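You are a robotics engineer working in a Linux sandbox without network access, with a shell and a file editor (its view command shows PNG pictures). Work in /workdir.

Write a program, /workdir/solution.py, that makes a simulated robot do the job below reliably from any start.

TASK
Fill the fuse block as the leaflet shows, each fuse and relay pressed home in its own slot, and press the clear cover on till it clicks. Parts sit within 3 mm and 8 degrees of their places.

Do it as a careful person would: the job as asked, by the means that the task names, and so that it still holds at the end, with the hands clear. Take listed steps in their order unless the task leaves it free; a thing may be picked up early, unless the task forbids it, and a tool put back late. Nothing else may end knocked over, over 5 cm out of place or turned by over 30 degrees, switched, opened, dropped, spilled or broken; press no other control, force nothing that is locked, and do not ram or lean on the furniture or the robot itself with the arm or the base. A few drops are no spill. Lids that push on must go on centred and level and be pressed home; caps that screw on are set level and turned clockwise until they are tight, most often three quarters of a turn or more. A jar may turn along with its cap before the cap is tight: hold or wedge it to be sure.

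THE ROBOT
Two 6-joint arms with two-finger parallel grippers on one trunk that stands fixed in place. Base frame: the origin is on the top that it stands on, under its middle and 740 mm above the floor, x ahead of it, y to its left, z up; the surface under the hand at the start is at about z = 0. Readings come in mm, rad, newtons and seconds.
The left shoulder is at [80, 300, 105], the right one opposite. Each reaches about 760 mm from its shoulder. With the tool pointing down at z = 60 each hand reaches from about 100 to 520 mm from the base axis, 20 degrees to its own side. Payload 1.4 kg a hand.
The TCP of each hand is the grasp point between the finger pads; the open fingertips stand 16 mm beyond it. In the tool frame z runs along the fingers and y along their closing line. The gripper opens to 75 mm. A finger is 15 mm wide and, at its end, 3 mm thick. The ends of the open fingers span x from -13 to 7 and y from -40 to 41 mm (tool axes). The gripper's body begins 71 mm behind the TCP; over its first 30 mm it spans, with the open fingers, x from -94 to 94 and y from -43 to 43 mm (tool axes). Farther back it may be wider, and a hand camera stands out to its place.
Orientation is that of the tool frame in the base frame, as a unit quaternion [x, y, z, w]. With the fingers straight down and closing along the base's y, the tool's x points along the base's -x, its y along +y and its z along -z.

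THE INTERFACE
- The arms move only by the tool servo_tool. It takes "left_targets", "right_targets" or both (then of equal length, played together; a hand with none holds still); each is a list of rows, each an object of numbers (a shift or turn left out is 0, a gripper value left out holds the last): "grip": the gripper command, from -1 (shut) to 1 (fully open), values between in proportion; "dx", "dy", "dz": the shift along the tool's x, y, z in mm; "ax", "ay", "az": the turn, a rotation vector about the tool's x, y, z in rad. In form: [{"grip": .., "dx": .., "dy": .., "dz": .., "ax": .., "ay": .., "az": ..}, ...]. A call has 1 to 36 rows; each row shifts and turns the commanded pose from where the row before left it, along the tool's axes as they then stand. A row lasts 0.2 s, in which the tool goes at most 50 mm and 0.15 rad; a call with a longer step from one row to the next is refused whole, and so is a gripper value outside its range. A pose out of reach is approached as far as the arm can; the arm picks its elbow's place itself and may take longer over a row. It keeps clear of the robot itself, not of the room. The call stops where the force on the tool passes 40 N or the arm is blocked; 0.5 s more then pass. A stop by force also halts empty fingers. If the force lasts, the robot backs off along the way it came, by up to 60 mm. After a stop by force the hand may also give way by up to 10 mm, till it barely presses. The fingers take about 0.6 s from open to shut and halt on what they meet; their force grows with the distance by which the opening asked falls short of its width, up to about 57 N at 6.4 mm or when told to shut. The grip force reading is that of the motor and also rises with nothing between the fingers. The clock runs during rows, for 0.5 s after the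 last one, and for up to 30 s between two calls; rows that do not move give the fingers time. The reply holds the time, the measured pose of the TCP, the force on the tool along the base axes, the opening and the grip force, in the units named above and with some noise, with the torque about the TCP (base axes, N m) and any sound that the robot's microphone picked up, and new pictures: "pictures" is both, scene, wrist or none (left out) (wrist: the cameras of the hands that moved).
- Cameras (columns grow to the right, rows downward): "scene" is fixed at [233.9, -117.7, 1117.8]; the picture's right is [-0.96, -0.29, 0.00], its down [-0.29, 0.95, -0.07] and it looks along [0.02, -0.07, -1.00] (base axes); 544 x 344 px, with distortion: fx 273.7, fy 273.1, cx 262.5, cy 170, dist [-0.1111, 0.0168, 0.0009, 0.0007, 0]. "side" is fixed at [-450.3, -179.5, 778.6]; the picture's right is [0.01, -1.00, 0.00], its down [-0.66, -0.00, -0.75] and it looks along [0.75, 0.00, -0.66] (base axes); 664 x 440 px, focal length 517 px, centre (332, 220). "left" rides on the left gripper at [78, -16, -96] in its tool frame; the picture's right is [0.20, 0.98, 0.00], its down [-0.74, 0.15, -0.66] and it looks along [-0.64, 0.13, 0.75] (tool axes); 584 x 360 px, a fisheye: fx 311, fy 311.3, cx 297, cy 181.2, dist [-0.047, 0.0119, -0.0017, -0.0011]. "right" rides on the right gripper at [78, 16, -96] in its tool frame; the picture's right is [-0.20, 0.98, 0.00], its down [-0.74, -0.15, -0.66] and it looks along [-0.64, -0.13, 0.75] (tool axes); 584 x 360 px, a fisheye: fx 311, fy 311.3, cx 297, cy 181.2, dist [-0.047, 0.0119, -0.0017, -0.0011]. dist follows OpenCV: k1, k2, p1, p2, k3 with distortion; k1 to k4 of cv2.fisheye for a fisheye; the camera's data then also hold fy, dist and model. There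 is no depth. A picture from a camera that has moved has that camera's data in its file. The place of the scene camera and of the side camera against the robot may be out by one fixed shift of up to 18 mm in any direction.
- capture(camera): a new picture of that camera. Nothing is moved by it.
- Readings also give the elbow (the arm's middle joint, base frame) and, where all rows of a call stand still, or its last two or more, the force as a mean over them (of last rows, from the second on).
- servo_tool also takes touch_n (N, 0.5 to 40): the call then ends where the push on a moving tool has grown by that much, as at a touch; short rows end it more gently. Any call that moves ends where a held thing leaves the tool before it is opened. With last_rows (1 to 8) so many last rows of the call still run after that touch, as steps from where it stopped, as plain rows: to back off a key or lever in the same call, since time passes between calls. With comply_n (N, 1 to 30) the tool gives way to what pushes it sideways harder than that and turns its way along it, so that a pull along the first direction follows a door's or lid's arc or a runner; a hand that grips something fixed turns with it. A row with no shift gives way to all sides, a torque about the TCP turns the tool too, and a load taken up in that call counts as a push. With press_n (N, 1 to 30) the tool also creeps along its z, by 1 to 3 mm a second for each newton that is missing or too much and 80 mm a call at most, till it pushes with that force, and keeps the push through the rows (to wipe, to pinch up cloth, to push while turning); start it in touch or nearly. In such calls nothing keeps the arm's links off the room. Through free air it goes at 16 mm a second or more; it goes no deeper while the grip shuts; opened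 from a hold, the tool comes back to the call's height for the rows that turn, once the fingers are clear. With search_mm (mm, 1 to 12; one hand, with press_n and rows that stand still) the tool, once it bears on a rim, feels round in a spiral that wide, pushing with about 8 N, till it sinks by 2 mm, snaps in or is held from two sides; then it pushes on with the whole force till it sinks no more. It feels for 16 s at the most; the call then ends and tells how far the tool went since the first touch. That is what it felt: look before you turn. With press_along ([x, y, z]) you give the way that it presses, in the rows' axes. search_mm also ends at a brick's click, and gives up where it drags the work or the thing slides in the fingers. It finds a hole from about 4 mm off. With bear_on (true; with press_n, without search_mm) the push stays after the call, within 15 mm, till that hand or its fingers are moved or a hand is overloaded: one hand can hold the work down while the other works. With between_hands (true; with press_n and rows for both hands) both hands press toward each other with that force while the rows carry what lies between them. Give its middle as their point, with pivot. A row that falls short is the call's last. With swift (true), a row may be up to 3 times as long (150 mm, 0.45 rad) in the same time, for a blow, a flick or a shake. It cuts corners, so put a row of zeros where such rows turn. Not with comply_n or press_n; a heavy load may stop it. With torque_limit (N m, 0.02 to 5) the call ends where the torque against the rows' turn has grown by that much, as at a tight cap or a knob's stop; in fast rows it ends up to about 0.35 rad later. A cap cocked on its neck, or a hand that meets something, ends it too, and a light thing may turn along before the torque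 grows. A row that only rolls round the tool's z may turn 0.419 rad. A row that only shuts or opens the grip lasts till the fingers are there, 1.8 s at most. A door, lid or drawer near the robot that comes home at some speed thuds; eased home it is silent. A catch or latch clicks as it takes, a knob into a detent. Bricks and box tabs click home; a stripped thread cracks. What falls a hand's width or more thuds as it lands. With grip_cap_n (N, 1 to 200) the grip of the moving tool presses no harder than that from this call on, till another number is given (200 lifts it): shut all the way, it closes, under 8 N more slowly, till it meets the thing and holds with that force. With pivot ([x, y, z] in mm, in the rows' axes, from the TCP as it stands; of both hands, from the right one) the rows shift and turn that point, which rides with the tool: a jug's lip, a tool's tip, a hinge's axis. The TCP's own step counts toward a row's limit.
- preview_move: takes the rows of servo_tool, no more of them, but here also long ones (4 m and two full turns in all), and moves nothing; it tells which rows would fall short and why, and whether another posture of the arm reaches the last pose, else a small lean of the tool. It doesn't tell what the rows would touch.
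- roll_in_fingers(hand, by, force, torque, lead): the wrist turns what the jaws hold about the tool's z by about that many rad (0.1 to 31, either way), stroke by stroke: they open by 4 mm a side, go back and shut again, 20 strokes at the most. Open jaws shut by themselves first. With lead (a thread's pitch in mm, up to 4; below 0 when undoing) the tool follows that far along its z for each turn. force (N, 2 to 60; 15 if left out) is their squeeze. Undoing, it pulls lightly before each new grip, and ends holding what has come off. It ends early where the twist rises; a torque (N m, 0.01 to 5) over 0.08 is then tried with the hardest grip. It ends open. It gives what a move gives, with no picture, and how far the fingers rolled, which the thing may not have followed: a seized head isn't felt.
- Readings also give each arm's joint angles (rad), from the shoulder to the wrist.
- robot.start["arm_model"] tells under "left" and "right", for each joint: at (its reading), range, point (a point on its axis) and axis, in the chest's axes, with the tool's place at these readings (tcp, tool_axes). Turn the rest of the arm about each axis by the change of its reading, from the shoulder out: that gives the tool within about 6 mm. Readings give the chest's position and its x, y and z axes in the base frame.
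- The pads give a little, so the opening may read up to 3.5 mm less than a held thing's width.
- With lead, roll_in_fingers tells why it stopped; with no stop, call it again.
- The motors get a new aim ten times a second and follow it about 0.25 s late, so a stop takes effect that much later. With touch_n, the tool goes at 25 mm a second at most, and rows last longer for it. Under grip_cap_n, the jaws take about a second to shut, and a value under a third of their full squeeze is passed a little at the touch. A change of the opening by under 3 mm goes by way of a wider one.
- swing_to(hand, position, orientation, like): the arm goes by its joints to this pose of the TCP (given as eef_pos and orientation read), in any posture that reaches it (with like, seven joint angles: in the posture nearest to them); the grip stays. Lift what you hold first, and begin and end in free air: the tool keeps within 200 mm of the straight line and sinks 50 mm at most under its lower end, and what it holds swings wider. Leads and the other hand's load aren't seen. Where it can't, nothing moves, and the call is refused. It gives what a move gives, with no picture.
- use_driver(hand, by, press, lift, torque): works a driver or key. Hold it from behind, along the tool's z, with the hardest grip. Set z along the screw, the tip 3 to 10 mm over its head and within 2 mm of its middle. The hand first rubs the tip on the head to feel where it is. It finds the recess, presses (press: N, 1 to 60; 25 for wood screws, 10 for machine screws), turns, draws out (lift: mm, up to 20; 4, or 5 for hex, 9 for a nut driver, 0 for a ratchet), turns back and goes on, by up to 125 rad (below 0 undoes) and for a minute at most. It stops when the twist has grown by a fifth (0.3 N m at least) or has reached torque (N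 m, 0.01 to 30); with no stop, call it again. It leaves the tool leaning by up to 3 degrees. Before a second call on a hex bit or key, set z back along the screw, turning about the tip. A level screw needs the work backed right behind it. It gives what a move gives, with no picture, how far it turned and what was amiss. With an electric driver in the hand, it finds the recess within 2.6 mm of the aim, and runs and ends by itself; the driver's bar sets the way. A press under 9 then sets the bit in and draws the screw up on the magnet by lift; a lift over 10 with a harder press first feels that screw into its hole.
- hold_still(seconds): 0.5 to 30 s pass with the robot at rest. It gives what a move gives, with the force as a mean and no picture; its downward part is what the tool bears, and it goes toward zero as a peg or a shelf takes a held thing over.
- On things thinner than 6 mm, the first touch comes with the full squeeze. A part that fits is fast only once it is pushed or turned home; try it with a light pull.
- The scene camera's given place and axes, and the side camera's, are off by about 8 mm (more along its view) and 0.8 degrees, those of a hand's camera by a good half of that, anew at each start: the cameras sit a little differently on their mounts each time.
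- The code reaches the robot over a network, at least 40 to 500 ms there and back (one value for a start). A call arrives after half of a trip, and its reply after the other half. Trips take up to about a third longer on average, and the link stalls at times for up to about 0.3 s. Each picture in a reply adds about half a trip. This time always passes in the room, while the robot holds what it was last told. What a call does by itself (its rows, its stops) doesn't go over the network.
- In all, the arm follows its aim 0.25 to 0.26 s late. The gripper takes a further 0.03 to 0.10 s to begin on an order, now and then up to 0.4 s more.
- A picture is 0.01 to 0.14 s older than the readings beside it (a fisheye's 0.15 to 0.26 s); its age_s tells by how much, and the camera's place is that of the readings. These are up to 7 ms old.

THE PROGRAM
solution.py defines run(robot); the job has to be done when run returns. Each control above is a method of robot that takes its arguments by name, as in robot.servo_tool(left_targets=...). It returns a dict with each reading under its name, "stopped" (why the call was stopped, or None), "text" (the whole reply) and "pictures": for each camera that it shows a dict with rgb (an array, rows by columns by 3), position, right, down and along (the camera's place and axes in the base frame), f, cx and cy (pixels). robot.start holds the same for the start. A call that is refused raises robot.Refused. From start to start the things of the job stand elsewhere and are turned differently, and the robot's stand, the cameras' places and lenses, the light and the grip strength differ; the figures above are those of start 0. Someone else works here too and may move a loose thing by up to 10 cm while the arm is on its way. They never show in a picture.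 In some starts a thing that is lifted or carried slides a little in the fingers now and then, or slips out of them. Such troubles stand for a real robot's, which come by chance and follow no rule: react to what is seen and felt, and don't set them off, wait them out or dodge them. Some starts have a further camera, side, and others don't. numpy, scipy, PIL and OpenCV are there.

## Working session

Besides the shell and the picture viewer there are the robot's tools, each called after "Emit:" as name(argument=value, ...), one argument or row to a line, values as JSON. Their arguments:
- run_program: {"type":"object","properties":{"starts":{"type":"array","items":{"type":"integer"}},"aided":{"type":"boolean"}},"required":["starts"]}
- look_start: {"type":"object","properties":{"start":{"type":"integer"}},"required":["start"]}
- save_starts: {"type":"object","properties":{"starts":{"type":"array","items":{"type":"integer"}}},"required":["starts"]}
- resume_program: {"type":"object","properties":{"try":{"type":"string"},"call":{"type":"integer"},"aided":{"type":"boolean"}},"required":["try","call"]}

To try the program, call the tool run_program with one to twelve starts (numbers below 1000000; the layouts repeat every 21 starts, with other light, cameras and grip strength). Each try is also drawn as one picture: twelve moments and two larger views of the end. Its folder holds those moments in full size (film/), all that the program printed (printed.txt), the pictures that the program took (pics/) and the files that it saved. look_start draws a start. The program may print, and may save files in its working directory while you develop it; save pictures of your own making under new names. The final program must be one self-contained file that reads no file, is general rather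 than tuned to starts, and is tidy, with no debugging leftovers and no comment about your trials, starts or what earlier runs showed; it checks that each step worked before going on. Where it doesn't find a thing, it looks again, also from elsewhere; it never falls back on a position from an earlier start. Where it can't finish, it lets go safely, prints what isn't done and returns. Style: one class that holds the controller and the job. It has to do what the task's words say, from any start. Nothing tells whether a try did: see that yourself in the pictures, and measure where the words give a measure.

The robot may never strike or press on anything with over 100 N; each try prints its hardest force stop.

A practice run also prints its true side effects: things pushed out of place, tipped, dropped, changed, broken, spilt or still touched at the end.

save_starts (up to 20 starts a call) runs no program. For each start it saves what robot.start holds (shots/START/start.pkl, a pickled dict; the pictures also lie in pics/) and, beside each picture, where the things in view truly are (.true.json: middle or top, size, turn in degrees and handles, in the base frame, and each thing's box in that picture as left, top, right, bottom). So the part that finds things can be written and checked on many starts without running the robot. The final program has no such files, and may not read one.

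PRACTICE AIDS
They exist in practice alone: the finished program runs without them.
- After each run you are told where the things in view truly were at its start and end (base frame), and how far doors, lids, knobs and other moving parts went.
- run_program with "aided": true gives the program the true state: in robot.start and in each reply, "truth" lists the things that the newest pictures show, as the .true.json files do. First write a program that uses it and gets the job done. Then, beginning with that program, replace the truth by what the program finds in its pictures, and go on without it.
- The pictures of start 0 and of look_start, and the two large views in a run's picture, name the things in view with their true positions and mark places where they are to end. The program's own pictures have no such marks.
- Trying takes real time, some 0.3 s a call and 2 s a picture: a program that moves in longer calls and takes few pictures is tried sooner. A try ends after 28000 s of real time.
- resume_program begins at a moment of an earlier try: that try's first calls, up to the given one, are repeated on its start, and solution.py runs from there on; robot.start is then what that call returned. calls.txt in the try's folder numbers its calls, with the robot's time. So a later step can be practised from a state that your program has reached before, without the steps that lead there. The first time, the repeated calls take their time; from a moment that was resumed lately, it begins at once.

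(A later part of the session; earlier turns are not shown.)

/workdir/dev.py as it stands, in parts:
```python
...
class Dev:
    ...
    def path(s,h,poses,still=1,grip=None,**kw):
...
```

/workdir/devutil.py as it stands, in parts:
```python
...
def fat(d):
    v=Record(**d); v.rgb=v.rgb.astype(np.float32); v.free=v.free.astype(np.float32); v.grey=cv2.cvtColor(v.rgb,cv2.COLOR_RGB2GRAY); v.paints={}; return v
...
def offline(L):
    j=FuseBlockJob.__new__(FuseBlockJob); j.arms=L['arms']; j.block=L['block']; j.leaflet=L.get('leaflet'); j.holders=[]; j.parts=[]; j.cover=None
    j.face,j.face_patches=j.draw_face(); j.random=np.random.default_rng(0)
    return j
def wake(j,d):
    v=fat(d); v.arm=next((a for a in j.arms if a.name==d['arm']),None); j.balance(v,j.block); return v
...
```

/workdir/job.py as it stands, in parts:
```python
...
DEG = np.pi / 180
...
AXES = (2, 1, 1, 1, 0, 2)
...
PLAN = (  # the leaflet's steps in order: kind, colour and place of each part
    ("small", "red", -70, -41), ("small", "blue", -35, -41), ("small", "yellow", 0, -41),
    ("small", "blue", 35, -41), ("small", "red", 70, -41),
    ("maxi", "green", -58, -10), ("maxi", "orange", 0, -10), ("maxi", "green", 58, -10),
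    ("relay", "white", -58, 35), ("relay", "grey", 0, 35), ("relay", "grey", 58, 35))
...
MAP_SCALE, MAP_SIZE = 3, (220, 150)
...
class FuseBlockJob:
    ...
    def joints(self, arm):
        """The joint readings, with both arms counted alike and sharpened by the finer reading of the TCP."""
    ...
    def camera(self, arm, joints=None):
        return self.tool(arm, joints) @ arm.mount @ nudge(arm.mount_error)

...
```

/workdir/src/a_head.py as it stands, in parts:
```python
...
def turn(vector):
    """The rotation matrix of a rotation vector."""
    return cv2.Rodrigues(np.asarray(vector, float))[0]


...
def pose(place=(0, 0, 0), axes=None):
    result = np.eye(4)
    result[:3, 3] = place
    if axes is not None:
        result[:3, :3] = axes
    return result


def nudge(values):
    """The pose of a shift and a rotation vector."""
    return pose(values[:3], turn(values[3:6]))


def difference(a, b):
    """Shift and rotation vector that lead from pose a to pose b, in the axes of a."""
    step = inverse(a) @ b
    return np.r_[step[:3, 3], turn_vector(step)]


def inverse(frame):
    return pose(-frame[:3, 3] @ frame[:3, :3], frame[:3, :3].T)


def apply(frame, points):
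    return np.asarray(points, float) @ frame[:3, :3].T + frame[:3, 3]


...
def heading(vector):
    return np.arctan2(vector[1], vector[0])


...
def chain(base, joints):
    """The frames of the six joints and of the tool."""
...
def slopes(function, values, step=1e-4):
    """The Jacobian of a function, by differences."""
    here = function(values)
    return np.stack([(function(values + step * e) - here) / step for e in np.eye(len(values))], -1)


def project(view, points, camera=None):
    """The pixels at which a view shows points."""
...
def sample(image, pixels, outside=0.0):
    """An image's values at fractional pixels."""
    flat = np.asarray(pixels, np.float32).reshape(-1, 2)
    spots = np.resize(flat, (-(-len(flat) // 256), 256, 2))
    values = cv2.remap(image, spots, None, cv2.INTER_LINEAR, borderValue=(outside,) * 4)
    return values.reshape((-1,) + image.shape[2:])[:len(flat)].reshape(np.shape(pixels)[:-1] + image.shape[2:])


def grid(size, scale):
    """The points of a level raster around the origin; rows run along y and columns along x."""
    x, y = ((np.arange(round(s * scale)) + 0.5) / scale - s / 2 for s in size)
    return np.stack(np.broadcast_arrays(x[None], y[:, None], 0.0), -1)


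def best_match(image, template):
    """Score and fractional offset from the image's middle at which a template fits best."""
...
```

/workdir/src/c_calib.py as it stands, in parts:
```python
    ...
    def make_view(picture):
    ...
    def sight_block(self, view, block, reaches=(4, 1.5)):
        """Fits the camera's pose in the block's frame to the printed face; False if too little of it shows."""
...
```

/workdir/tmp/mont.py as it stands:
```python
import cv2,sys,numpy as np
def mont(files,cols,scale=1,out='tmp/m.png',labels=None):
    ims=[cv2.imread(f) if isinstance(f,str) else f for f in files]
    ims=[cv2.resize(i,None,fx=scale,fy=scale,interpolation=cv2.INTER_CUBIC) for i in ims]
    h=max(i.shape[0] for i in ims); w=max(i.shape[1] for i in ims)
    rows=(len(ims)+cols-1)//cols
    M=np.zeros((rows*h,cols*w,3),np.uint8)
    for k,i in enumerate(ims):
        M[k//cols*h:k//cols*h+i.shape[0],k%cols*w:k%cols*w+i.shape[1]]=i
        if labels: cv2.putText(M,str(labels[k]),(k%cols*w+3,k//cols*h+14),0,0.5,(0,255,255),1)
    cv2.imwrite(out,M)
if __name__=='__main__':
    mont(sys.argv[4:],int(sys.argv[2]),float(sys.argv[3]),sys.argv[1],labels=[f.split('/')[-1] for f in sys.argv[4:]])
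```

```bash
cd /workdir && cat > tmp/t_cal.py <<'E'
import sys; sys.path[:0]=['/workdir']
from devutil import *
fits=pickle.load(open('tmp/fits.pkl','rb'))
def torque(base,q):
    fr=chain(base,q); ms=[(2,apply(fr[1],(0,0,132)),1.0),(3,apply(fr[2],(-60,0,120)),0.9),(4,fr[4][:3,3],0.5),(6,apply(fr[5],(0,0,60)),0.9)]
    return np.array([sum(m*9.81*np.cross(p-fr[k][:3,3],-Z)@fr[k][:3,AXES[k]] for n,p,m in ms if n>k) for k in range(6)])/1000
def cam(a,q,p,tq):
    return pose(a.base)@nudge(np.r_[p[12:15],p[15:17],0])@chain((0,0,0),q+p[:6]+tq*p[17:23])[-1]@a.mount@nudge(p[6:12])
for r in ('008_start4','008_start12'):
    L=pickle.load(open(f'runs/{r}/log.pkl','rb')); j=offline(L); a=j.arms[0]
    sv=[wake(j,d) for d in L['sightings'] if d['arm']=='right']
    obs=[(wake(j,L['shots'][f[1]][1]),f[5],f[6]) for f in fits if f[0]==r and L['shots'][f[1]][1]['arm']=='right' and not (r=='008_start4' and f[1] in(10,12))]
    for v in sv+[o[0] for o in obs]: v.tq=torque(a.base,v.joints)
    W=[]
    for v in sv:
        here=j.camera(a,v.joints); play=slopes(lambda q:difference(here,j.camera(a,q)),v.joints)*DEG*np.array([0.13,0.05,0.05,0.07,0.07,0.07])
        W.append(np.linalg.cholesky(np.linalg.inv(v.spread+play@play.T)).T)
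    for name,sb,st,sf in(('plain',1e-3,1e-6,1e-7),('base',10,1e-6,1e-7),('base+tilt',10,0.02,1e-7),('base+flex',10,1e-6,0.01),('all',10,0.02,0.01)):
      for useparts in (0,1):
        us=np.r_[np.full(6,2*DEG),np.full(3,4),np.full(3,0.6*DEG),np.full(3,sb),np.full(2,st),np.full(6,sf)]
        def res(x,split=False):
            B=pose((*x[:2],44),turn(Z*x[2])); p=x[3:]
            r1=np.concatenate([w@difference(cam(a,v.joints,p,v.tq),B@v.in_block) for v,w in zip(sv,W)])
            r2=np.concatenate([(project(v,c,cam(a,v.joints,p,v.tq))-px)/1.0 for v,px,c in obs])
            if split: return r1,r2
            return np.r_[r1,r2*useparts,p/us]
        f=least_squares(res,np.r_[j.block[:2,3],heading(j.block[:,0]),np.zeros(23)],x_scale=np.r_[5,5,.02,us])
        r1,r2=res(f.x,1); p=f.x[3:]
        print(r[9:],name,useparts,'block rms %.2f parts px %.2f'%(np.sqrt(np.mean(r1**2)),np.sqrt(np.mean(r2**2))),f.x[:2],round(f.x[2]/DEG,1),'off',p[:6]/DEG,'m',p[6:9],p[9:12]/DEG,'b',p[12:15],p[15:17]/DEG,'fl',p[17:]/DEG)
E
python3 tmp/t_cal.py
```

```text
4 plain 0 block rms 1.29 parts px 2.74 [ 373.94 -219.92] -45.0 off [ 0.   -0.02  0.18  0.25  1.19  2.94] m [ 0.34 -1.23 -2.11] [-0.08 -0.04  0.28] b [ 0. -0. -0.] [-0. -0.] fl [ 0.  0.  0.  0. -0.  0.]
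4 plain 1 block rms 1.35 parts px 2.41 [ 374.7  -220.22] -45.1 off [-0.06  0.   -0.04  0.4   1.23  2.95] m [ 0.11 -2.05 -1.45] [-0.06 -0.05  0.29] b [ 0.  0. -0.] [-0. -0.] fl [ 0. -0.  0.  0. -0.  0.]
4 base 0 block rms 1.25 parts px 2.63 [ 373.66 -220.03] -45.0 off [ 0.   -0.03 -0.52  0.95  1.19  2.92] m [ 0.28 -1.05 -2.26] [-0.07 -0.04  0.28] b [ 0.    0.   -3.32] [-0. -0.] fl [-0.  0.  0.  0. -0.  0.]
4 base 1 block rms 1.38 parts px 1.63 [ 374.9  -219.89] -44.9 off [ 0.14 -0.11 -0.15  0.81  1.17  2.91] m [ 0.24 -0.76 -3.28] [-0.07 -0.05  0.27] b [ 2.6  -0.47 -2.72] [-0. -0.] fl [ 0.  0. -0.  0. -0.  0.]
4 base+tilt 0 block rms 0.68 parts px 1.83 [ 373.49 -219.83] -45.2 off [-0.    0.65 -0.37  0.83  1.11  3.13] m [ 0.51  0.01 -2.3 ] [ 0.14 -0.12  0.23] b [-0.   -0.   -4.65] [-0.01 -0.93] fl [-0.  0.  0.  0. -0.  0.]
4 base+tilt 1 block rms 0.77 parts px 1.07 [ 374.31 -219.56] -45.2 off [ 0.04  0.74 -0.31  0.87  1.06  3.18] m [ 0.38  0.27 -2.69] [ 0.17 -0.14  0.22] b [ 1.45  0.03 -4.97] [-0.09 -1.08] fl [ 0.  0. -0.  0. -0.  0.]
4 base+flex 0 block rms 0.97 parts px 2.80 [ 374.74 -219.78] -45.0 off [ 0.    0.26 -0.3   0.72  1.22  2.96] m [ 0.44 -0.27 -2.62] [ 0.11 -0.12  0.21] b [-0.   0.  -3.9] [-0. -0.] fl [ 0.   -0.04 -0.05  0.03 -1.24  0.  ]
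4 base+flex 1 block rms 1.14 parts px 1.04 [ 374.84 -219.37] -44.8 off [ 0.25 -0.61  1.04  0.47  1.18  2.97] m [ 0.55  1.34 -4.98] [ 0.07 -0.15  0.18] b [ 4.2  -0.25 -3.91] [-0. -0.] fl [-0.    0.06 -0.13  0.04 -1.18  0.  ]
4 all 0 block rms 0.56 parts px 1.85 [ 373.25 -219.78] -45.2 off [ 0.    0.58 -0.21  0.49  1.08  3.2 ] m [ 0.49 -0.79 -1.75] [ 0.13 -0.13  0.23] b [-0.    0.   -2.72] [-0.02 -1.14] fl [-0.    0.04  0.04  0.33  0.47  0.  ]
4 all 1 block rms 0.60 parts px 0.82 [ 374.33 -219.13] -45.0 off [0.18 0.43 0.26 0.46 1.06 3.16] m [ 0.38 -0.45 -2.09] [ 0.12 -0.14  0.22] b [ 2.37 -0.17 -2.85] [ 0.   -1.25] fl [-0.    0.06 -0.01  0.38  0.58  0.  ]
12 plain 0 block rms 1.22 parts px 13.95 [ 322.07 -218.52] -89.7 off [ 0.    0.03 -0.77 -1.85  0.11  0.31] m [-0.85  1.82  3.11] [-0.15  0.13  0.22] b [ 0. -0. -0.] [-0. -0.] fl [-0.  0.  0.  0. -0.  0.]
12 plain 1 block rms 3.44 parts px 5.85 [ 313.62 -219.22] -89.7 off [ 0.54 -0.23  1.4  -2.5   0.36  0.8 ] m [-1.66  7.53 -4.46] [-0.37  0.42  0.58] b [-0. -0.  0.] [-0.  0.] fl [ 0.  0. -0. -0.  0.  0.]
12 base 0 block rms 1.21 parts px 14.00 [ 321.79 -218.6 ] -89.7 off [-0.   -0.   -0.96 -1.64  0.11  0.28] m [-0.83  1.98  2.9 ] [-0.14  0.14  0.22] b [ 0.   -0.   -1.18] [-0. -0.] fl [-0.  0.  0. -0. -0.  0.]
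12 base 1 block rms 1.66 parts px 1.76 [ 310.49 -221.  ] -89.7 off [ 0.06  0.08 -0.28 -1.93  0.09  0.37] m [-1.05  3.54  0.07] [-0.25  0.23  0.32] b [-8.76 -2.25 -0.94] [-0. -0.] fl [-0.  0. -0. -0. -0.  0.]
12 base+tilt 0 block rms 0.79 parts px 14.06 [ 321.72 -218.01] -90.0 off [ 0.    0.53 -0.8  -1.81 -0.08  0.71] m [-0.77  2.79  2.93] [0.02 0.08 0.22] b [ 0.    0.   -1.64] [-0.22 -0.77] fl [ 0.  0.  0. -0. -0.  0.]
12 base+tilt 1 block rms 1.11 parts px 1.36 [ 310.13 -220.22] -90.1 off [-0.03  0.82 -0.28 -2.09 -0.11  0.82] m [-1.07  4.23  1.18] [0.03 0.11 0.28] b [-10.13  -1.8   -1.65] [-0.21 -1.08] fl [-0.  0. -0. -0.  0.  0.]
12 base+flex 0 block rms 1.05 parts px 13.28 [ 321.35 -218.66] -89.7 off [-0.   -0.07 -1.31 -1.68  0.09  0.3 ] m [-0.64  3.7   1.47] [-0.05  0.1   0.18] b [-0.   -0.   -2.91] [-0. -0.] fl [-0.    0.02  0.1  -0.28 -0.93  0.  ]
12 base+flex 1 block rms 1.23 parts px 1.32 [ 310.72 -220.86] -89.6 off [ 0.02 -0.66  0.29 -2.27  0.05  0.28] m [-0.54  5.58 -1.04] [-0.12  0.12  0.19] b [-7.85 -1.71 -2.13] [-0. -0.] fl [-0.    0.1  -0.01 -0.1  -0.94  0.  ]
12 all 0 block rms 0.69 parts px 12.35 [ 320.45 -218.37] -90.0 off [-0.    0.26 -0.95 -1.91 -0.09  0.7 ] m [-0.75  3.15  2.5 ] [-0.02  0.08  0.22] b [-0.    0.   -1.17] [-0.18 -0.92] fl [0.   0.08 0.11 0.07 0.44 0.  ]
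12 all 1 block rms 0.78 parts px 1.07 [ 310.21 -220.33] -90.0 off [-0.03  0.25 -0.44 -2.28 -0.08  0.64] m [-0.73  3.78  1.93] [-0.01  0.08  0.21] b [-9.57 -1.61 -0.48] [-0.06 -1.13] fl [0.   0.09 0.11 0.22 0.64 0.  ]
```

```bash
cd /workdir && cat tmp/kin.py | head -50; python3 -c "
import pickle
V=pickle.load(open('tmp/views.pkl','rb')); print(type(V),len(V)); v=V[0] if isinstance(V,list) else V; print({k:(getattr(x,'shape',None) or x) for k,x in v.items() if k!='rgb'} if isinstance(v,dict) else v)" | cut -c1-1500
```

```text
import sys; sys.path[:0]=['/workdir','/workdir/tmp']
from cam import *; from dev import *
from scipy.optimize import least_squares
V,T,C=pickle.load(open('tmp/ba.pkl','rb'))
h='right'
for w in V:
    r=w['l']['reply']; q=canon(h,r[h+'_joint angles']); p,R=fk(h,q); w['q']=q
    w['mR']=R.T@camR(w['p']); w['mt']=R.T@(w['p']['position']-p); w['dp']=np.array(r[h+'_eef_pos'])-p
np.set_printoptions(precision=4)
for run in('005_start1','005_start3'):
    W=[w for w in V if w['run']==run]
    mR=Rot.from_matrix([w['mR'] for w in W]).mean().as_matrix(); mt=np.mean([w['mt'] for w in W],0)
    print(mR.T,mt,np.std([w['mt'] for w in W],0),np.mean([w['dp'] for w in W],0),np.std([w['dp'] for w in W],0))
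    for w in W:
        R=camR(w['p'])@mR.T; p=w['p']['position']-R@mt; w['q']=ik(h,p,R); w['mR0']=mR; w['mt0']=mt
np.set_printoptions(precision=2)
def torques(q):
    p,R,F=fk(h,q,True); P=[f[0] for f in F]
    M=[(1,1.3,(P[1]+P[2])/2),(2,1.0,(P[2]+P[3])/2),(3,0.4,(P[3]+P[4])/2),(4,0.35,P[4]+R[:,2]*20),(5,0.6,p+R@[-35,0,-90])]
    return np.array([sum(F[j][1]@np.cross((c-F[j][0])/1000,[0,0,-9.81*m]) for k,m,c in M if k>=j) for j in range(6)])
for i,w in enumerate(V):
    w['tau']=torques(w['q']); w['dir']=np.sign(w['q']-V[i-1]['q']); w['lag']=ik(h,*w['l']['cmd'])-w['q']
def fit(W,terms,B0,verbose=True):
    names=[('B',6),('s',1),('cam',6),('off',6)]+[(t,6) for t in terms]
    def un(x):
        o={};i=0
        for n,k in names: o[n]=x[i:i+k]; i+=k
        return o
    def f(x):
        o=un(x); RB=rm(np.radians(o['B'][:3]))@Rz(np.radians(B0[3])); tB=B0[:3]+o['B'][3:]; res=[]
        for w in W:
            dq=o['off'].copy()
            for t in terms:
                dq=dq+o[t]*{'flex':w['tau'],'play':np.tanh(w['tau']/0.05),'dir':w['dir'],'lag':np.degrees(w['lag']),'gain':w['q'],'sin':np.sin(w['q']),'cos':np.cos(w['q'])}[t]
            p,R=fk(h,w['q']+np.radians(dq))
            Rc=R@rm(np.radians(o['cam'][:3]))@w['mR0']; tc=p+R@(w['mt0']+o['cam'][3:])
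            Ro=RB@w['R']; to=RB@w['t']*(1+o['s'][0]/100)+tB
            res.append(np.r_[np.degrees(rv(Ro@Rc.T))*3,to-tc])
        return np.r_[np.concatenate(res),x*0.02,o['B'][:2]*10]
    r=least_squares(f,np.zeros(sum(k for _,k in names))); e=r.fun[:6*len(W)].reshape(-1,6)
    print(terms,'rms deg',e[:,:3].std(0)/3,'mm',e[:,3:].std(0))
    if verbose:
        for k,v in un(r.x).items(): print('   ',k,v)
    return e
if __name__=='__main__':
  for run,B0 in(('005_start1',[255,-170,45.,-90]),('005_start3',[371,-223,45.,-45])):
    W=[w for w in V if w['run']==run]; B0=np.array(B0)
    for terms in([],['flex'],['flex','play'],['flex','dir'],['flex','gain'],['flex','play','dir'],['flex','play','dir','gain']):
        fit(W,terms,B0,len(terms) in(0,3))
<class 'list'> 88
{'p': {'position': array([ 119.8, -225.2,  191.2]), 'right': array([-0.5831,  0.7424, -0.33  ]), 'down': array([0.2966, 0.5726, 0.7643]), 'along': array([ 0.7564,  0.3478, -0.5541]), 'f': 311.0, 'cx': 297.0, 'cy': 181.2, 'fy': 311.3, 'dist': array([-0.047 ,  0.0119, -0.0017, -0.0011]), 'model': 'fisheye', 'age_s': 0.189, 'rgb': array([[[0, 0, 0],
        [2, 1, 1],
        [2, 1, 1],
        ...,
        [0, 0, 0],
        [0, 0, 0],
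        [1, 1, 0]],

       [[0, 1, 0],
        [0, 0, 0],
        [0, 0, 0],
        ...,
        [1, 1, 0],
        [0, 0, 0],
        [0, 0, 0]],

       [[0, 0, 0],
        [0, 0, 0],
        [0, 0, 0],
        ...,
        [0, 0, 0],
        [0, 0, 0],
        [0, 0, 0]],

       ...,

       [[0, 0, 0],
        [0, 0, 1],
        [0, 0, 1],
        ...,
        [0, 0, 0],
        [0, 0, 0],
        [0, 0, 0]],

       [[1, 1, 1],
        [0, 0, 1],
        [0, 0, 0],
        ...,
        [0, 0, 0],
        [0, 0, 0],
        [0, 0, 0]],

       [[0, 0, 1],
        [0, 0, 0],
        [0, 0, 1],
        ...,
        [0, 1, 0],
        [0, 1, 0],
        [0, 1, 0]]], shape=(360, 584, 3), dtype=uint8)}, 'run': '005_start1', 'R': (3, 3), 't': (3,), 'l': {'kind': 'move', 'hand': 'right', 'cmd': (array([ 211.95413623, -183.60581859,  119.64712756]), array([[-0.58268766, -0.71807297,  0.38058679],
       [-0.79966248,  0.59012152, -0.11088968],
       [-0.14496557, -0.36895502, -0.91807253]])), 'reply': {'stopped': None, 'text': "t: 4.1\nleft_eef_pos: [396.9, 296.4, 116.5]\nleft_orientation: [0.0, 1.0, -0.003, -0.007]\nleft_ft_force: [0.0, -0.4, -0.1]\nleft_mean force: [-0.39, -0.27, 0.0]\nleft_torque: [0.01, -0.01, 0.02]\nleft_width: 74.6\nleft_gripper_force: 0.1\nleft_joint angles: [0.007, 0.44, 0.0, 1.323, 1.393, 1.566, 0.007]\nleft_elbow: [190.0, 298.9, 347.0]\nright_eef_pos: [213.6, -183.3, 119.5]\nright_orientation: [-0.43, 0.88, -0.136, 0.147]\nright_ft_force: [1.7, 2.4, 1.5]\nright_mean force: [1.67, 1.86, 1.67]\nright_torque: [0.0, 0.04, 0.02]\nright_width: 75.1\nright_gripper_force: 0.1\nright_joint angles: [0.969, -0.286, 0.0, 2.122, 1.178, 1.955, 0.037]\nright_elbow: [26.5, -344.5, 358.1]\nright joints allow a turn about the tool's z of: [2.094, -2.269]\nchest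 position: [-0.2, 0.2, 105.1]\nchest axes: [[1.0, 0.0, 0.0], [0.0, 1.0, 0.0], [0.0, 0.0, 1.0]]", 't': 4.1, 'left_eef_pos': [396.9, 296.4, 116.5], 'left_orientation': [0.0, 1.0, -0.003, -0.007], 'left_ft_force': [0.0, -0.4, -0.1], 'left_mean force': [-0.39, -0.27, 0.0], 'left_torque': [0.01, -0.01, 0.02], 'left_width': 74.6, 'left_gripper_force': 0.1, 'left_joint angles': [0.007, 0.44, 0.0, 1.323, 1.393, 1.566, 0.007], 'left_elbow': [190.0, 298.9, 347.0], 'right_eef_pos': [213.6, -183.3, 119.5], 'right_orientation': [-0.43, 0.88, -0.136, 0.147], 'right_ft_force': [1.7, 2.4, 1.5], 'right_mean force': [1.67, 1.86, 1.67], 'right_torque': [0.0, 0.04, 0.0
        [2, 1, 1],
        [2, 1, 1],
        ...,
        [0, 0, 0],
        [0, 0, 0],
        [1, 1, 0]],

       [[0, 1, 0],
        [0, 0, 0],
        [0, 0, 0],
        ...,
        [1, 1, 0],
        [0, 0, 0],
        [0, 0, 0]],

       [[0, 0, 0],
        [0, 0, 0],
        [0, 0, 0],
        ...,
        [0, 0, 0],
        [0, 0, 0],
        [0, 0, 0]],

       ...,

       [[0, 0, 0],
        [0, 0, 1],
        [0, 0, 1],
        ...,
        [0, 0, 0],
        [0, 0, 0],
        [0, 0, 0]],

       [[1, 1, 1],
        [0, 0, 1],
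        [0, 0, 0],
        ...,
        [0, 0, 0],
        [0, 0, 0],
        [0, 0, 0]],

       [[0, 0, 1],
        [0, 0, 0],
        [0, 0, 1],
        ...,
        [0, 1, 0],
        [0, 1, 0],
        [0, 1, 0]]], shape=(360, 584, 3), dtype=uint8)}}}, 'kw': {'pictures': 'wrist'}}, 'obs': [(0, array([334.55952534, 177.09174691])), (1, array([349.01648233, 170.64083085])), (4, array([281.30362743, 134.60442401])), (5, array([294.1568751 , 125.21806334])), (6, array([316.75949214, 108.73586   ])), (7, array([326.57538321, 101.70043036])), (8, array([221.99044944,  88.85709059])), (9, array([231.78303601,  76.04415724])), (10, array([249.4803754 ,  53.83305894])), (11, array([257.36293913,  44.27785976])), (14, array([353.93461837,  82.55652965])), (15, array([308.75688161,  42.00084134]))], 'e': np.float64(0.0199689801145837), 'good': np.True_}
```

```bash
cd /workdir && cat > tmp/kin2.py <<'E'
import sys; sys.path[:0]=['/workdir','/workdir/tmp']
import kin as K
from kin import *
def fit(W,terms,B0,verbose=True):
    names=[('B',6),('s',1),('cam',6),('off',6)]+[(t,6) for t in terms]
    def un(x):
        o={};i=0
        for n,k in names: o[n]=x[i:i+k]; i+=k
        return o
    def f(x):
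        o=un(x); RB=rm(np.radians(o['B'][:3]))@Rz(np.radians(B0[3])); tB=B0[:3]+o['B'][3:]; res=[]
        for w in W:
            dq=o['off'].copy()
            for t in terms:
                dq=dq+o[t]*{'flex':w['tau'],'play':np.tanh(w['tau']/0.05),'dir':w['dir'],'lag':np.degrees(w['lag']),'gain':w['q'],'sin':np.sin(w['q']),'cos':np.cos(w['q'])}[t]
            p,R=fk(h,w['q']+np.radians(dq))
            Rc=R@rm(np.radians(o['cam'][:3]))@w['mR0']; tc=p+R@(w['mt0']+o['cam'][3:])
            Ro=RB@w['R']; to=RB@w['t']*(1+o['s'][0]/100)+tB
            res.append(np.r_[np.degrees(rv(Ro@Rc.T))*3,to-tc])
        return np.r_[np.concatenate(res),x*0.02]
    r=least_squares(f,np.zeros(sum(k for _,k in names))); e=r.fun[:6*len(W)].reshape(-1,6)
    print(terms,'rms deg',e[:,:3].std(0)/3,'mm',e[:,3:].std(0))
    if verbose:
        for k,v in un(r.x).items(): print('   ',k,v)
for run,B0 in(('005_start1',[255,-170,45.,-90]),('005_start3',[371,-223,45.,-45])):
    W=[w for w in V if w['run']==run]; B0=np.array(B0); print(np.array([w['tau'] for w in W]).std(0),np.array([w['tau'] for w in W]).mean(0))
    for terms in([],['flex'],['flex','play','dir'],['flex','play','dir','gain']):
        fit(W,terms,B0,len(terms) in(0,1,3))
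E
python3 tmp/kin2.py 2>&1 | tail -50
```

```text
[[-0.2016  0.9795  0.0001]
 [-0.7388 -0.1521 -0.6565]
 [-0.643  -0.1324  0.7543]] [ 78.2167  16.1126 -96.5139] [0.1645 0.1851 0.1763] [ 0.002  -0.0145  0.0514] [0.2162 0.1938 0.2297]
[[-0.2023  0.9793  0.0002]
 [-0.739  -0.1525 -0.6562]
 [-0.6426 -0.1329  0.7546]] [ 78.2722  16.2435 -96.5166] [0.1948 0.205  0.2197] [-0.0322 -0.002   0.0284] [0.2261 0.2143 0.2764]
[0.   1.84 0.18 0.23 0.13 0.01] [ 0.    2.28  4.71  0.21  0.02 -0.  ]
[] rms deg [0.13 0.15 0.13] mm [0.38 0.32 0.27]
    B [ 0.25 -0.02 -0.61  1.6   0.92  3.82]
    s [3.01]
    cam [-0.27 -0.26  0.01  0.66  1.1  -6.47]
    off [ 1.14 -0.55 -0.52  0.55  1.24  2.17]
['flex'] rms deg [0.09 0.11 0.12] mm [0.33 0.31 0.26]
    B [-0.1   0.42 -0.57  0.89  0.43 -1.96]
    s [3.26]
    cam [-0.3  -0.26  0.02  1.26  1.16 -4.56]
    off [ 1.17 -0.35 -1.54  0.25  1.26  2.15]
    flex [0.   0.09 0.29 0.46 1.28 5.35]
['flex', 'play', 'dir'] rms deg [0.06 0.09 0.04] mm [0.25 0.16 0.2 ]
    B [-0.1   0.4  -0.59  0.75  0.33 -1.56]
    s [2.95]
    cam [-0.29 -0.3   0.04  0.78  1.1  -5.07]
    off [ 1.18 -0.4  -0.31  0.05  1.25  2.16]
    flex [-0.    0.06  0.14  0.23  0.61 -1.77]
    play [ 0.    0.1  -0.31  0.11  0.09  0.18]
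    dir [-0.14 -0.01 -0.01 -0.01 -0.06 -0.03]
['flex', 'play', 'dir', 'gain'] rms deg [0.05 0.07 0.04] mm [0.23 0.17 0.19]
[0.   1.79 0.21 0.22 0.13 0.01] [ 0.    4.45  4.81  0.25  0.01 -0.  ]
[] rms deg [0.08 0.09 0.13] mm [0.38 0.47 0.25]
    B [ 0.16 -0.35 -1.24  6.56  1.73  2.26]
    s [3.16]
    cam [-0.   -0.38  0.81 -3.66 -0.4  -2.4 ]
    off [ 0.59 -0.61  0.02 -0.44  1.28  1.01]
['flex'] rms deg [0.07 0.07 0.13] mm [0.34 0.47 0.22]
    B [ 0.09 -0.05 -1.24  6.23  1.69 -1.29]
    s [3.41]
    cam [-0.03 -0.37  0.8  -3.23 -0.34 -1.57]
    off [ 0.58 -0.52 -0.32 -0.65  1.28  1.04]
    flex [0.   0.04 0.11 0.35 0.45 2.28]
['flex', 'play', 'dir'] rms deg [0.06 0.05 0.06] mm [0.28 0.28 0.22]
    B [-0.02  0.23 -1.21  5.87  1.56 -2.87]
    s [3.03]
    cam [-0.04 -0.38  0.82 -3.73 -0.41 -1.03]
    off [ 0.57 -0.13 -0.15 -0.73  1.29  0.99]
    flex [ 0.    0.04  0.12  0.26  0.48 -6.32]
    play [-0.   -0.13 -0.15  0.06  0.07  0.33]
    dir [-0.13 -0.02 -0.02  0.   -0.02 -0.02]
['flex', 'play', 'dir', 'gain'] rms deg [0.06 0.05 0.06] mm [0.27 0.28 0.2 ]
```

```bash
cd /workdir && cat > tmp/obs.py <<'E'
import sys; sys.path[:0]=['/workdir']
from devutil import *
def patch_obs(j,view,camera,reach=1.5):
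    o=[]
    for k,(x,y,width,depth) in enumerate(j.face_patches):
        patch = grid((width, depth), MAP_SCALE) + (x, y, 0)
        template = sample(j.face, (patch[..., :2] + np.array(MAP_SIZE) / 2) * MAP_SCALE - 0.5)
        window = grid((np.array(template.shape[::-1]) + 2 * round(reach * MAP_SCALE)) / MAP_SCALE, MAP_SCALE)
        score, offset = best_match(sample(view.grey, project(view, window + (x, y, 0), camera)), template)
        shift = np.r_[offset / MAP_SCALE, 0]
        if score > 0.7 and sample(view.free, project(view, patch[::3, ::3] + shift, camera)).min() > 0.5:
            o.append((k,project(view, shift + (x, y, 0), camera)))
    return o
if __name__=='__main__':
    D={}
    for r in ('008_start4','008_start12'):
        L=pickle.load(open(f'runs/{r}/log.pkl','rb')); j=offline(L); a=j.arms[0]; D[r]=dict(views=[],mount=a.mount,block=j.block)
        for d in L['sightings']+[s[1] for s in L['shots']]:
            if d['arm']!='right': continue
            v=wake(j,d)
            if 'in_block' not in d and not j.sight_block(v,j.block,(7,3,1.5)): continue
            o=patch_obs(j,v,v.in_block); D[r]['views'].append((Record(joints=v.joints,dist=v.dist,fisheye=True,focal=v.focal,centre=v.centre),o,'in_block' in d))
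        print(r,len(D[r]['views']))
    V=pickle.load(open('tmp/views.pkl','rb'))
    for r,B in(('005_start1',pose((256,-169,44),turn(-Z*90.5*DEG))),('005_start3',pose((377,-221,44),turn(-Z*46.2*DEG)))):
        D[r]=dict(views=[],block=B); ms=[]
        for w in V:
            if w['run']!=r: continue
            j.reply=w['l']['reply']; q=j.joints(a); v=j.make_view(w['p']); ms.append(inverse(chain(a.base,q)[-1])@v.pose)
            v.pose=B@pose(w['t']*1.03+(0,-1,0),w['R'])
            if not j.sight_block(v,B,(7,3,1.5)): continue
            D[r]['views'].append((Record(joints=q,dist=v.dist,fisheye=True,focal=v.focal,centre=v.centre),patch_obs(j,v,v.in_block),True))
        D[r]['mount']=ms[0]; print(r,len(D[r]['views']))
    pickle.dump(D,open('tmp/obs.pkl','wb'))
E
python3 tmp/obs.py
cat > tmp/ba2.py <<'E'
import sys; sys.path[:0]=['/workdir']
from devutil import *
D=pickle.load(open('tmp/obs.pkl','rb')); base=np.array([60.,-300,105])
def torque(base,q):
    fr=chain(base,q); ms=[(1,apply(fr[1],(0,0,132)),1.3),(2,apply(fr[2],(-60,0,120)),1.0),(3,apply(fr[3],(0,0,37)),0.4),(4,apply(fr[4],(0,0,20)),0.35),(5,apply(fr[6],(-35,0,-90)),0.6)]
    return np.array([sum(m*9.81*np.cross(p-fr[k][:3,3],-Z)@fr[k][:3,AXES[k]] for n,p,m in ms if n>=k) for k in range(6)])/1000
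P0=np.array([(x,y+1.5,0.) for _,_,x,y in PLAN])
from scipy.sparse import lil_matrix
def run(r,sb,st,sf,sp,sz):
    d=D[r]; V=d['views']; B0=d['block']
    for i,(v,o,_) in enumerate(V): v.tq=torque(base,v.joints)
    us=np.r_[np.full(3,100),np.full(6,2*DEG),np.full(3,4),np.full(3,0.6*DEG),sb,np.full(2,st),np.full(6,sf),np.tile((sp,sp,sz),11),np.tile(DEG*np.array([0.13,0.05,0.05,0.07,0.07,0.07]),len(V))]
    us[2]=1
    def res(x):
        x=x*us; B=B0@pose((x[0],x[1],0),turn(Z*x[2])); p=x[3:24]; P=apply(B,P0+x[24:57].reshape(11,3)); out=[]
        Bs=pose(base)@nudge(np.r_[0,0,p[12],p[13:15],0]); M=d['mount']@nudge(p[6:12])
        for (v,o,_),pl in zip(V,x[57:].reshape(-1,6)):
            c=Bs@chain((0,0,0),v.joints+p[:6]+v.tq*p[15:21]+pl)[-1]@M
            out.append((project(v,P[[k for k,_ in o]],c)-[q for _,q in o]).ravel()/0.12)
        return np.concatenate(out+[x/us])
    n=sum(2*len(o) for _,o,_ in V); S=lil_matrix((n+len(us),len(us))); a=0
    for i,(v,o,_) in enumerate(V): S[a:a+2*len(o),:57]=1; S[a:a+2*len(o),57+6*i:63+6*i]=1; a+=2*len(o)
    for i in range(len(us)): S[n+i,i]=1
    from scipy.optimize._numdiff import approx_derivative
    x=np.zeros(len(us))
    for it in range(6):
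        J=approx_derivative(res,x,method='2-point',sparsity=S,abs_step=1e-5).toarray(); e=res(x); w=np.r_[1/np.sqrt(1+(e[:n]/(2 if it>2 else 1e3))**2),np.ones(len(us))]
        x=x-np.linalg.lstsq(J*w[:,None],e*w,rcond=None)[0]
    e=res(x); X_=x*us; p=X_[3:24]
    print(r,'px %.3f play rms'%(np.median(np.abs(e[:n]))*.12*1.48),X_[57:].reshape(-1,6).std(0)/DEG,'yaw %.2f'%((heading(B0[:,0])+X_[2])/DEG),'off',p[:6]/DEG,'m',p[6:9],p[9:12]/DEG,'bz %.1f'%p[12],p[13:15]/DEG,'fl',p[15:21]/DEG)
    return X_[24:57].reshape(11,3)
if __name__=='__main__':
  for r in D:
    run(r,1e-4,1e-6,1e-7,1e-4,1e-4)
    run(r,8,0.02,1e-7,1e-4,1e-4)
    run(r,8,0.02,0.01,1e-4,1e-4)
    print(run(r,8,0.02,0.01,2,1).T)
E
python3 tmp/ba2.py
```

```text
008_start4 10
008_start12 16
005_start1 44
005_start3 44
008_start4 px 0.094 play rms [0.11 0.02 0.04 0.09 0.1  0.07] yaw -45.07 off [ 0.03 -0.05  0.19  0.21  1.2   3.  ] m [ 0.33 -1.1  -1.77] [-0.01 -0.05  0.29] bz -0.0 [-0. -0.] fl [ 0.  0.  0.  0. -0. -0.]
008_start4 px 0.063 play rms [0.11 0.01 0.03 0.07 0.03 0.04] yaw -45.15 off [ 0.03  0.67 -0.47  0.88  1.12  3.14] m [ 0.48 -0.22 -2.1 ] [ 0.13 -0.12  0.23] bz -4.6 [-0.02 -0.9 ] fl [-0.  0.  0.  0. -0. -0.]
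008_start4 px 0.063 play rms [0.1  0.01 0.02 0.04 0.03 0.03] yaw -45.19 off [ 0.03  0.68 -0.39  0.48  1.09  3.19] m [ 0.44 -1.1  -1.47] [ 0.15 -0.13  0.23] bz -2.5 [-0.01 -1.14] fl [-0.    0.03  0.06  0.41  0.49 -0.03]
008_start4 px 0.044 play rms [0.1  0.01 0.02 0.04 0.02 0.03] yaw -45.24 off [ 0.03  0.6  -0.13  0.39  1.08  3.25] m [ 0.43 -1.06 -1.28] [ 0.15 -0.13  0.24] bz -1.1 [-0.13 -0.96] fl [ 0.    0.04  0.03  0.43  0.49 -0.02]
[[ 0.08 -0.02 -0.03 -0.05 -0.14  0.13  0.07 -0.01  0.07 -0.01 -0.08]
 [ 0.05  0.07  0.04  0.06  0.08  0.01  0.05  0.01 -0.13 -0.14 -0.1 ]
 [ 0.21  0.11  0.12  0.03  0.05  0.02 -0.06 -0.16  0.   -0.1  -0.21]]
008_start12 px 0.100 play rms [0.12 0.04 0.07 0.09 0.09 0.06] yaw -89.84 off [ 0.02 -0.01 -0.61 -1.91  0.22  0.49] m [-0.57  1.94  2.73] [-0.2   0.06  0.17] bz -0.0 [-0. -0.] fl [-0.  0.  0. -0. -0.  0.]
008_start12 px 0.055 play rms [0.1  0.03 0.05 0.07 0.06 0.04] yaw -89.96 off [ 0.02  0.48 -0.78 -1.73 -0.12  0.72] m [-0.56  3.01  2.48] [-0.03  0.04  0.18] bz -2.3 [-0.27 -0.8 ] fl [-0.  0.  0. -0.  0.  0.]
008_start12 px 0.049 play rms [0.09 0.03 0.04 0.06 0.05 0.04] yaw -89.93 off [ 0.02  0.28 -0.54 -1.87 -0.13  0.68] m [-0.6   3.22  2.28] [-0.03  0.04  0.17] bz -1.5 [-0.17 -0.98] fl [0.   0.06 0.03 0.09 0.54 0.31]
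008_start12 px 0.042 play rms [0.1  0.03 0.04 0.06 0.05 0.04] yaw -89.94 off [ 0.01  0.35 -0.46 -1.89 -0.14  0.68] m [-0.57  3.24  2.08] [-0.05  0.02  0.16] bz -0.5 [-0.1  -0.76] fl [-0.    0.07  0.02  0.09  0.59  0.33]
[[-0.09 -0.    0.01  0.04 -0.01 -0.    0.09  0.08 -0.08 -0.01 -0.02]
 [ 0.04  0.04  0.03  0.01  0.05  0.05  0.04  0.03 -0.08 -0.1  -0.12]
 [ 0.15  0.07  0.12  0.11  0.09 -0.05 -0.04 -0.03 -0.11 -0.14 -0.15]]
005_start1 px 0.067 play rms [0.13 0.04 0.05 0.1  0.04 0.04] yaw -90.40 off [ 0.01 -0.31  0.14 -0.27  1.42  2.04] m [ 1.58  3.01 -4.3 ] [-0.12  0.12  0.24] bz -0.0 [-0. -0.] fl [-0.  0.  0.  0.  0.  0.]
005_start1 px 0.059 play rms [0.12 0.03 0.04 0.08 0.04 0.03] yaw -90.42 off [ 0.01 -0.52 -0.53  0.47  1.27  2.09] m [ 1.53  3.56 -4.91] [-0.15  0.14  0.27] bz -3.9 [-0.28  0.01] fl [-0.  0.  0.  0.  0.  0.]
005_start1 px 0.061 play rms [0.12 0.03 0.03 0.06 0.03 0.03] yaw -90.41 off [ 0.01 -0.42 -1.47  0.2   1.26  2.09] m [ 1.48  2.62 -4.06] [-0.13  0.15  0.29] bz -1.6 [-0.07 -0.32] fl [-0.    0.05  0.27  0.38  0.93  0.64]
005_start1 px 0.045 play rms [0.12 0.03 0.03 0.06 0.03 0.03] yaw -90.42 off [ 0.01 -0.32 -1.78  0.33  1.27  2.09] m [ 1.47  2.68 -4.73] [-0.17  0.15  0.28] bz -1.8 [-0.06 -0.14] fl [0.   0.05 0.3  0.29 0.78 0.66]
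[[-0.22 -0.11 -0.01  0.06  0.12 -0.11  0.06  0.19 -0.15  0.02  0.16]
 [-0.08 -0.04 -0.04 -0.02 -0.01  0.05  0.05  0.07  0.02  0.01  0.01]
 [ 0.04  0.03  0.05  0.05  0.04 -0.03 -0.02 -0.03 -0.04 -0.04 -0.03]]
005_start3 px 0.060 play rms [0.12 0.02 0.02 0.05 0.05 0.04] yaw -45.39 off [ 0.01 -0.19  0.21 -0.7   1.34  1.61] m [-0.94  4.14  1.92] [-0.4  -0.07  0.21] bz -0.0 [-0.  0.] fl [-0.  0.  0.  0.  0.  0.]
005_start3 px 0.060 play rms [0.12 0.02 0.02 0.05 0.04 0.04] yaw -45.41 off [ 0.01 -0.48 -0.03 -0.46  1.34  1.63] m [-0.94  4.19  1.75] [-0.45 -0.06  0.22] bz -1.0 [-0.09  0.3 ] fl [-0. -0.  0.  0.  0.  0.]
005_start3 px 0.057 play rms [0.12 0.02 0.02 0.04 0.04 0.03] yaw -45.41 off [ 0.01 -0.3   0.16 -0.64  1.34  1.63] m [-0.97  3.4   2.43] [-0.45 -0.05  0.23] bz 0.3 [-0.02 -0.01] fl [-0.    0.01 -0.    0.37  0.65  0.36]
005_start3 px 0.044 play rms [0.11 0.02 0.02 0.04 0.03 0.03] yaw -45.43 off [ 0.   -0.32 -0.65 -0.5   1.35  1.67] m [-1.04  3.46  1.98] [-0.44 -0.01  0.27] bz -0.1 [-0.1  0. ] fl [-0.    0.02  0.13  0.29  0.63  0.41]
[[-0.25 -0.13 -0.03  0.08  0.14 -0.14  0.07  0.24 -0.19  0.02  0.18]
 [-0.08 -0.05 -0.04 -0.04 -0.05  0.03  0.05  0.06  0.03  0.05  0.06]
 [ 0.02  0.   -0.01 -0.01  0.01 -0.01 -0.02 -0.05  0.03  0.02  0.02]]
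```

```bash
cd /workdir && cat > tmp/t_cal2.py <<'E'
exec(open('tmp/t_cal.py').read().split("for r in")[0])
for r,B in (('008_start12',pose((310.2,-220.3,44),turn(-Z*90*DEG))),('008_start4',pose((374.3,-219.2,44),turn(-Z*45*DEG)))):
    L=pickle.load(open(f'runs/{r}/log.pkl','rb')); j=offline(L); a=j.arms[1]
    sv=[wake(j,d) for d in L['sightings'] if d['arm']=='left']
    obs=[(wake(j,L['shots'][f[1]][1]),f[5],f[6]) for f in fits if f[0]==r and L['shots'][f[1]][1]['arm']=='left']
    for v in sv+[o[0] for o in obs]: v.tq=torque(a.base,v.joints)
    W=[]
    for v in sv:
        here=j.camera(a,v.joints); play=slopes(lambda q:difference(here,j.camera(a,q)),v.joints)*DEG*np.array([0.13,0.05,0.05,0.07,0.07,0.07])
        W.append(np.linalg.cholesky(np.linalg.inv(v.spread+play@play.T)).T)
        print(v.in_block[:3,3],(v.joints/DEG).round(),np.sqrt(np.diag(v.spread))[:3])
    for useparts in (0,1)[:1+len(obs)]:
        us=np.r_[np.full(6,2*DEG),np.full(3,4),np.full(3,0.6*DEG),np.full(3,10),np.full(2,0.02),np.array([.01,.05,.1,.3,.5,.1])*DEG]
        def res(p,split=False):
            r1=np.concatenate([w@difference(cam(a,v.joints,p,v.tq),B@v.in_block) for v,w in zip(sv,W)])
            r2=np.concatenate([np.zeros(0)]+[(project(v,c,cam(a,v.joints,p,v.tq))-px)/1.0 for v,px,c in obs])
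            if split: return r1,r2
            return np.r_[r1,r2*useparts,p/us]
        f=least_squares(res,np.zeros(23),x_scale=us,loss='cauchy',f_scale=3)
        r1,r2=res(f.x,1); p=f.x; sd=np.sqrt(np.diag(np.linalg.inv(f.jac.T@f.jac)))
        print(r[9:],useparts,np.sqrt(np.mean(r1.reshape(-1,6)**2,1)),r2,'off',p[:6]/DEG,'m',p[6:9],p[9:12]/DEG,'b',p[12:15],p[15:17]/DEG,'sd',sd[12:15],sd[15:17]/DEG)
E
python3 tmp/t_cal2.py
```

```text
[-134.33  -54.99  280.26] [-44.  39.  41.  79.  31. -69.] [1.48 1.25 0.79]
[-201.49    6.25  230.22] [-73.   9.  92.  40. -14.  87.] [1.   1.15 0.55]
[-96.34  83.69 227.85] [-65.  41.  38.  77.   3. 109.] [1.02 1.02 0.38]
[ -88.31 -109.95  267.96] [ -55.   12.   88.   41.   16. -107.] [1.44 1.25 0.68]
[-122.6  -174.15  120.48] [-77.  35.  56.  58. -24. -28.] [0.41 0.46 0.26]
[-294.42    8.16  137.22] [-41.  26.  69.  61.  41.  26.] [0.55 0.64 0.52]
[-150.01  -51.56  267.88] [-84.  24.  68.  62. -30.  81.] [1.31 1.2  0.58]
[-175.99 -107.72  178.99] [-71.  45.  30.  79.  -9.   4.] [0.56 0.68 0.31]
[-122.53 -239.05  127.63] [-79.  12.  92.  37. -22. -61.] [0.64 0.59 0.43]
[-275.03  -68.91  128.66] [-54.   8.  94.  38.  19.  11.] [0.49 0.6  0.49]
12 0 [0.48 0.33 0.46 0.44 0.74 0.33 0.25 0.77 0.6  0.28] [ 5.71  3.69 -4.88 -2.2 ] off [0.35 0.1  0.16 2.5  0.38 3.65] m [ 6.24 -4.89 -0.88] [0.36 0.24 0.23] b [ 9.53 -3.16 -1.38] [ 0.71 -0.67] sd [1.35 1.72 3.05] [0.3  0.19]
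12 1 [0.52 0.34 0.46 0.38 0.69 0.62 0.26 0.71 0.6  0.36] [ 0.43  0.06 -0.07 -0.1 ] off [ 0.29 -0.28 -0.21  2.9   0.38  3.58] m [ 6.26 -3.92 -1.97] [0.36 0.24 0.22] b [10.98 -4.82 -5.48] [ 0.67 -0.72] sd [1.02 0.74 1.23] [0.27 0.18]
[-142.6    33.04  232.04] [-42.  53.  28.  77.  30. -64.] [1.08 1.56 0.66]
[-232.97  186.86  134.75] [-54.   4. 105.  24.   7.  53.] [0.88 0.93 0.9 ]
[-142.65   -4.85  194.06] [-81.  55.  36.  66. -38.  64.] [1.37 1.1  1.03]
[-52.22 177.17 205.75] [-53.  31.  63.  53.  13. 107.] [0.9  1.14 0.38]
[-154.03   78.22  202.15] [-74.  24.  82.  36. -22.  80.] [0.97 1.07 0.64]
[-182.04   93.87  215.39] [-70.  32.  56.  62. -14.  55.] [0.9  1.04 0.54]
[-84.   104.1  177.93] [-65.  47.  39.  66.  -2.  76.] [1.02 1.09 0.47]
4 0 [0.42 0.56 0.43 0.37 0.46 0.3  0.41] [] off [0.3  0.03 0.64 1.43 0.49 5.32] m [ 5.52 -3.76 -7.63] [0.24 0.44 0.49] b [ 4.07 -0.98  1.76] [ 0.42 -0.38] sd [2.41 1.76 3.55] [0.43 0.3 ]
```

```bash
cd /workdir
cat > tmp/t_tip.py <<'E'
import sys; sys.path[:0]=['/workdir']
from devutil import *
from mont import mont
ims=[]
for r in ('008_start4','008_start12'):
    L=pickle.load(open(f'runs/{r}/log.pkl','rb')); j=offline(L)
    for a in j.arms:
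        vs=[fat(d) for d in L['sightings'] if d['arm']==a.name]
        m=np.mean([v.rgb for v in vs],0); m=np.clip(m*1.8,0,255).astype(np.uint8)[:,:,::-1]
        for side,p in dict(a.tip_pixels).items():
            p=p.round().astype(int); ims.append(m[p[1]-15:p[1]+55,p[0]-30:p[0]+30][::-1,::-1].copy())
mont(ims,8,3.3,'tmp/m.png')
E
python3 tmp/t_tip.py
```

```text
(no output)
```

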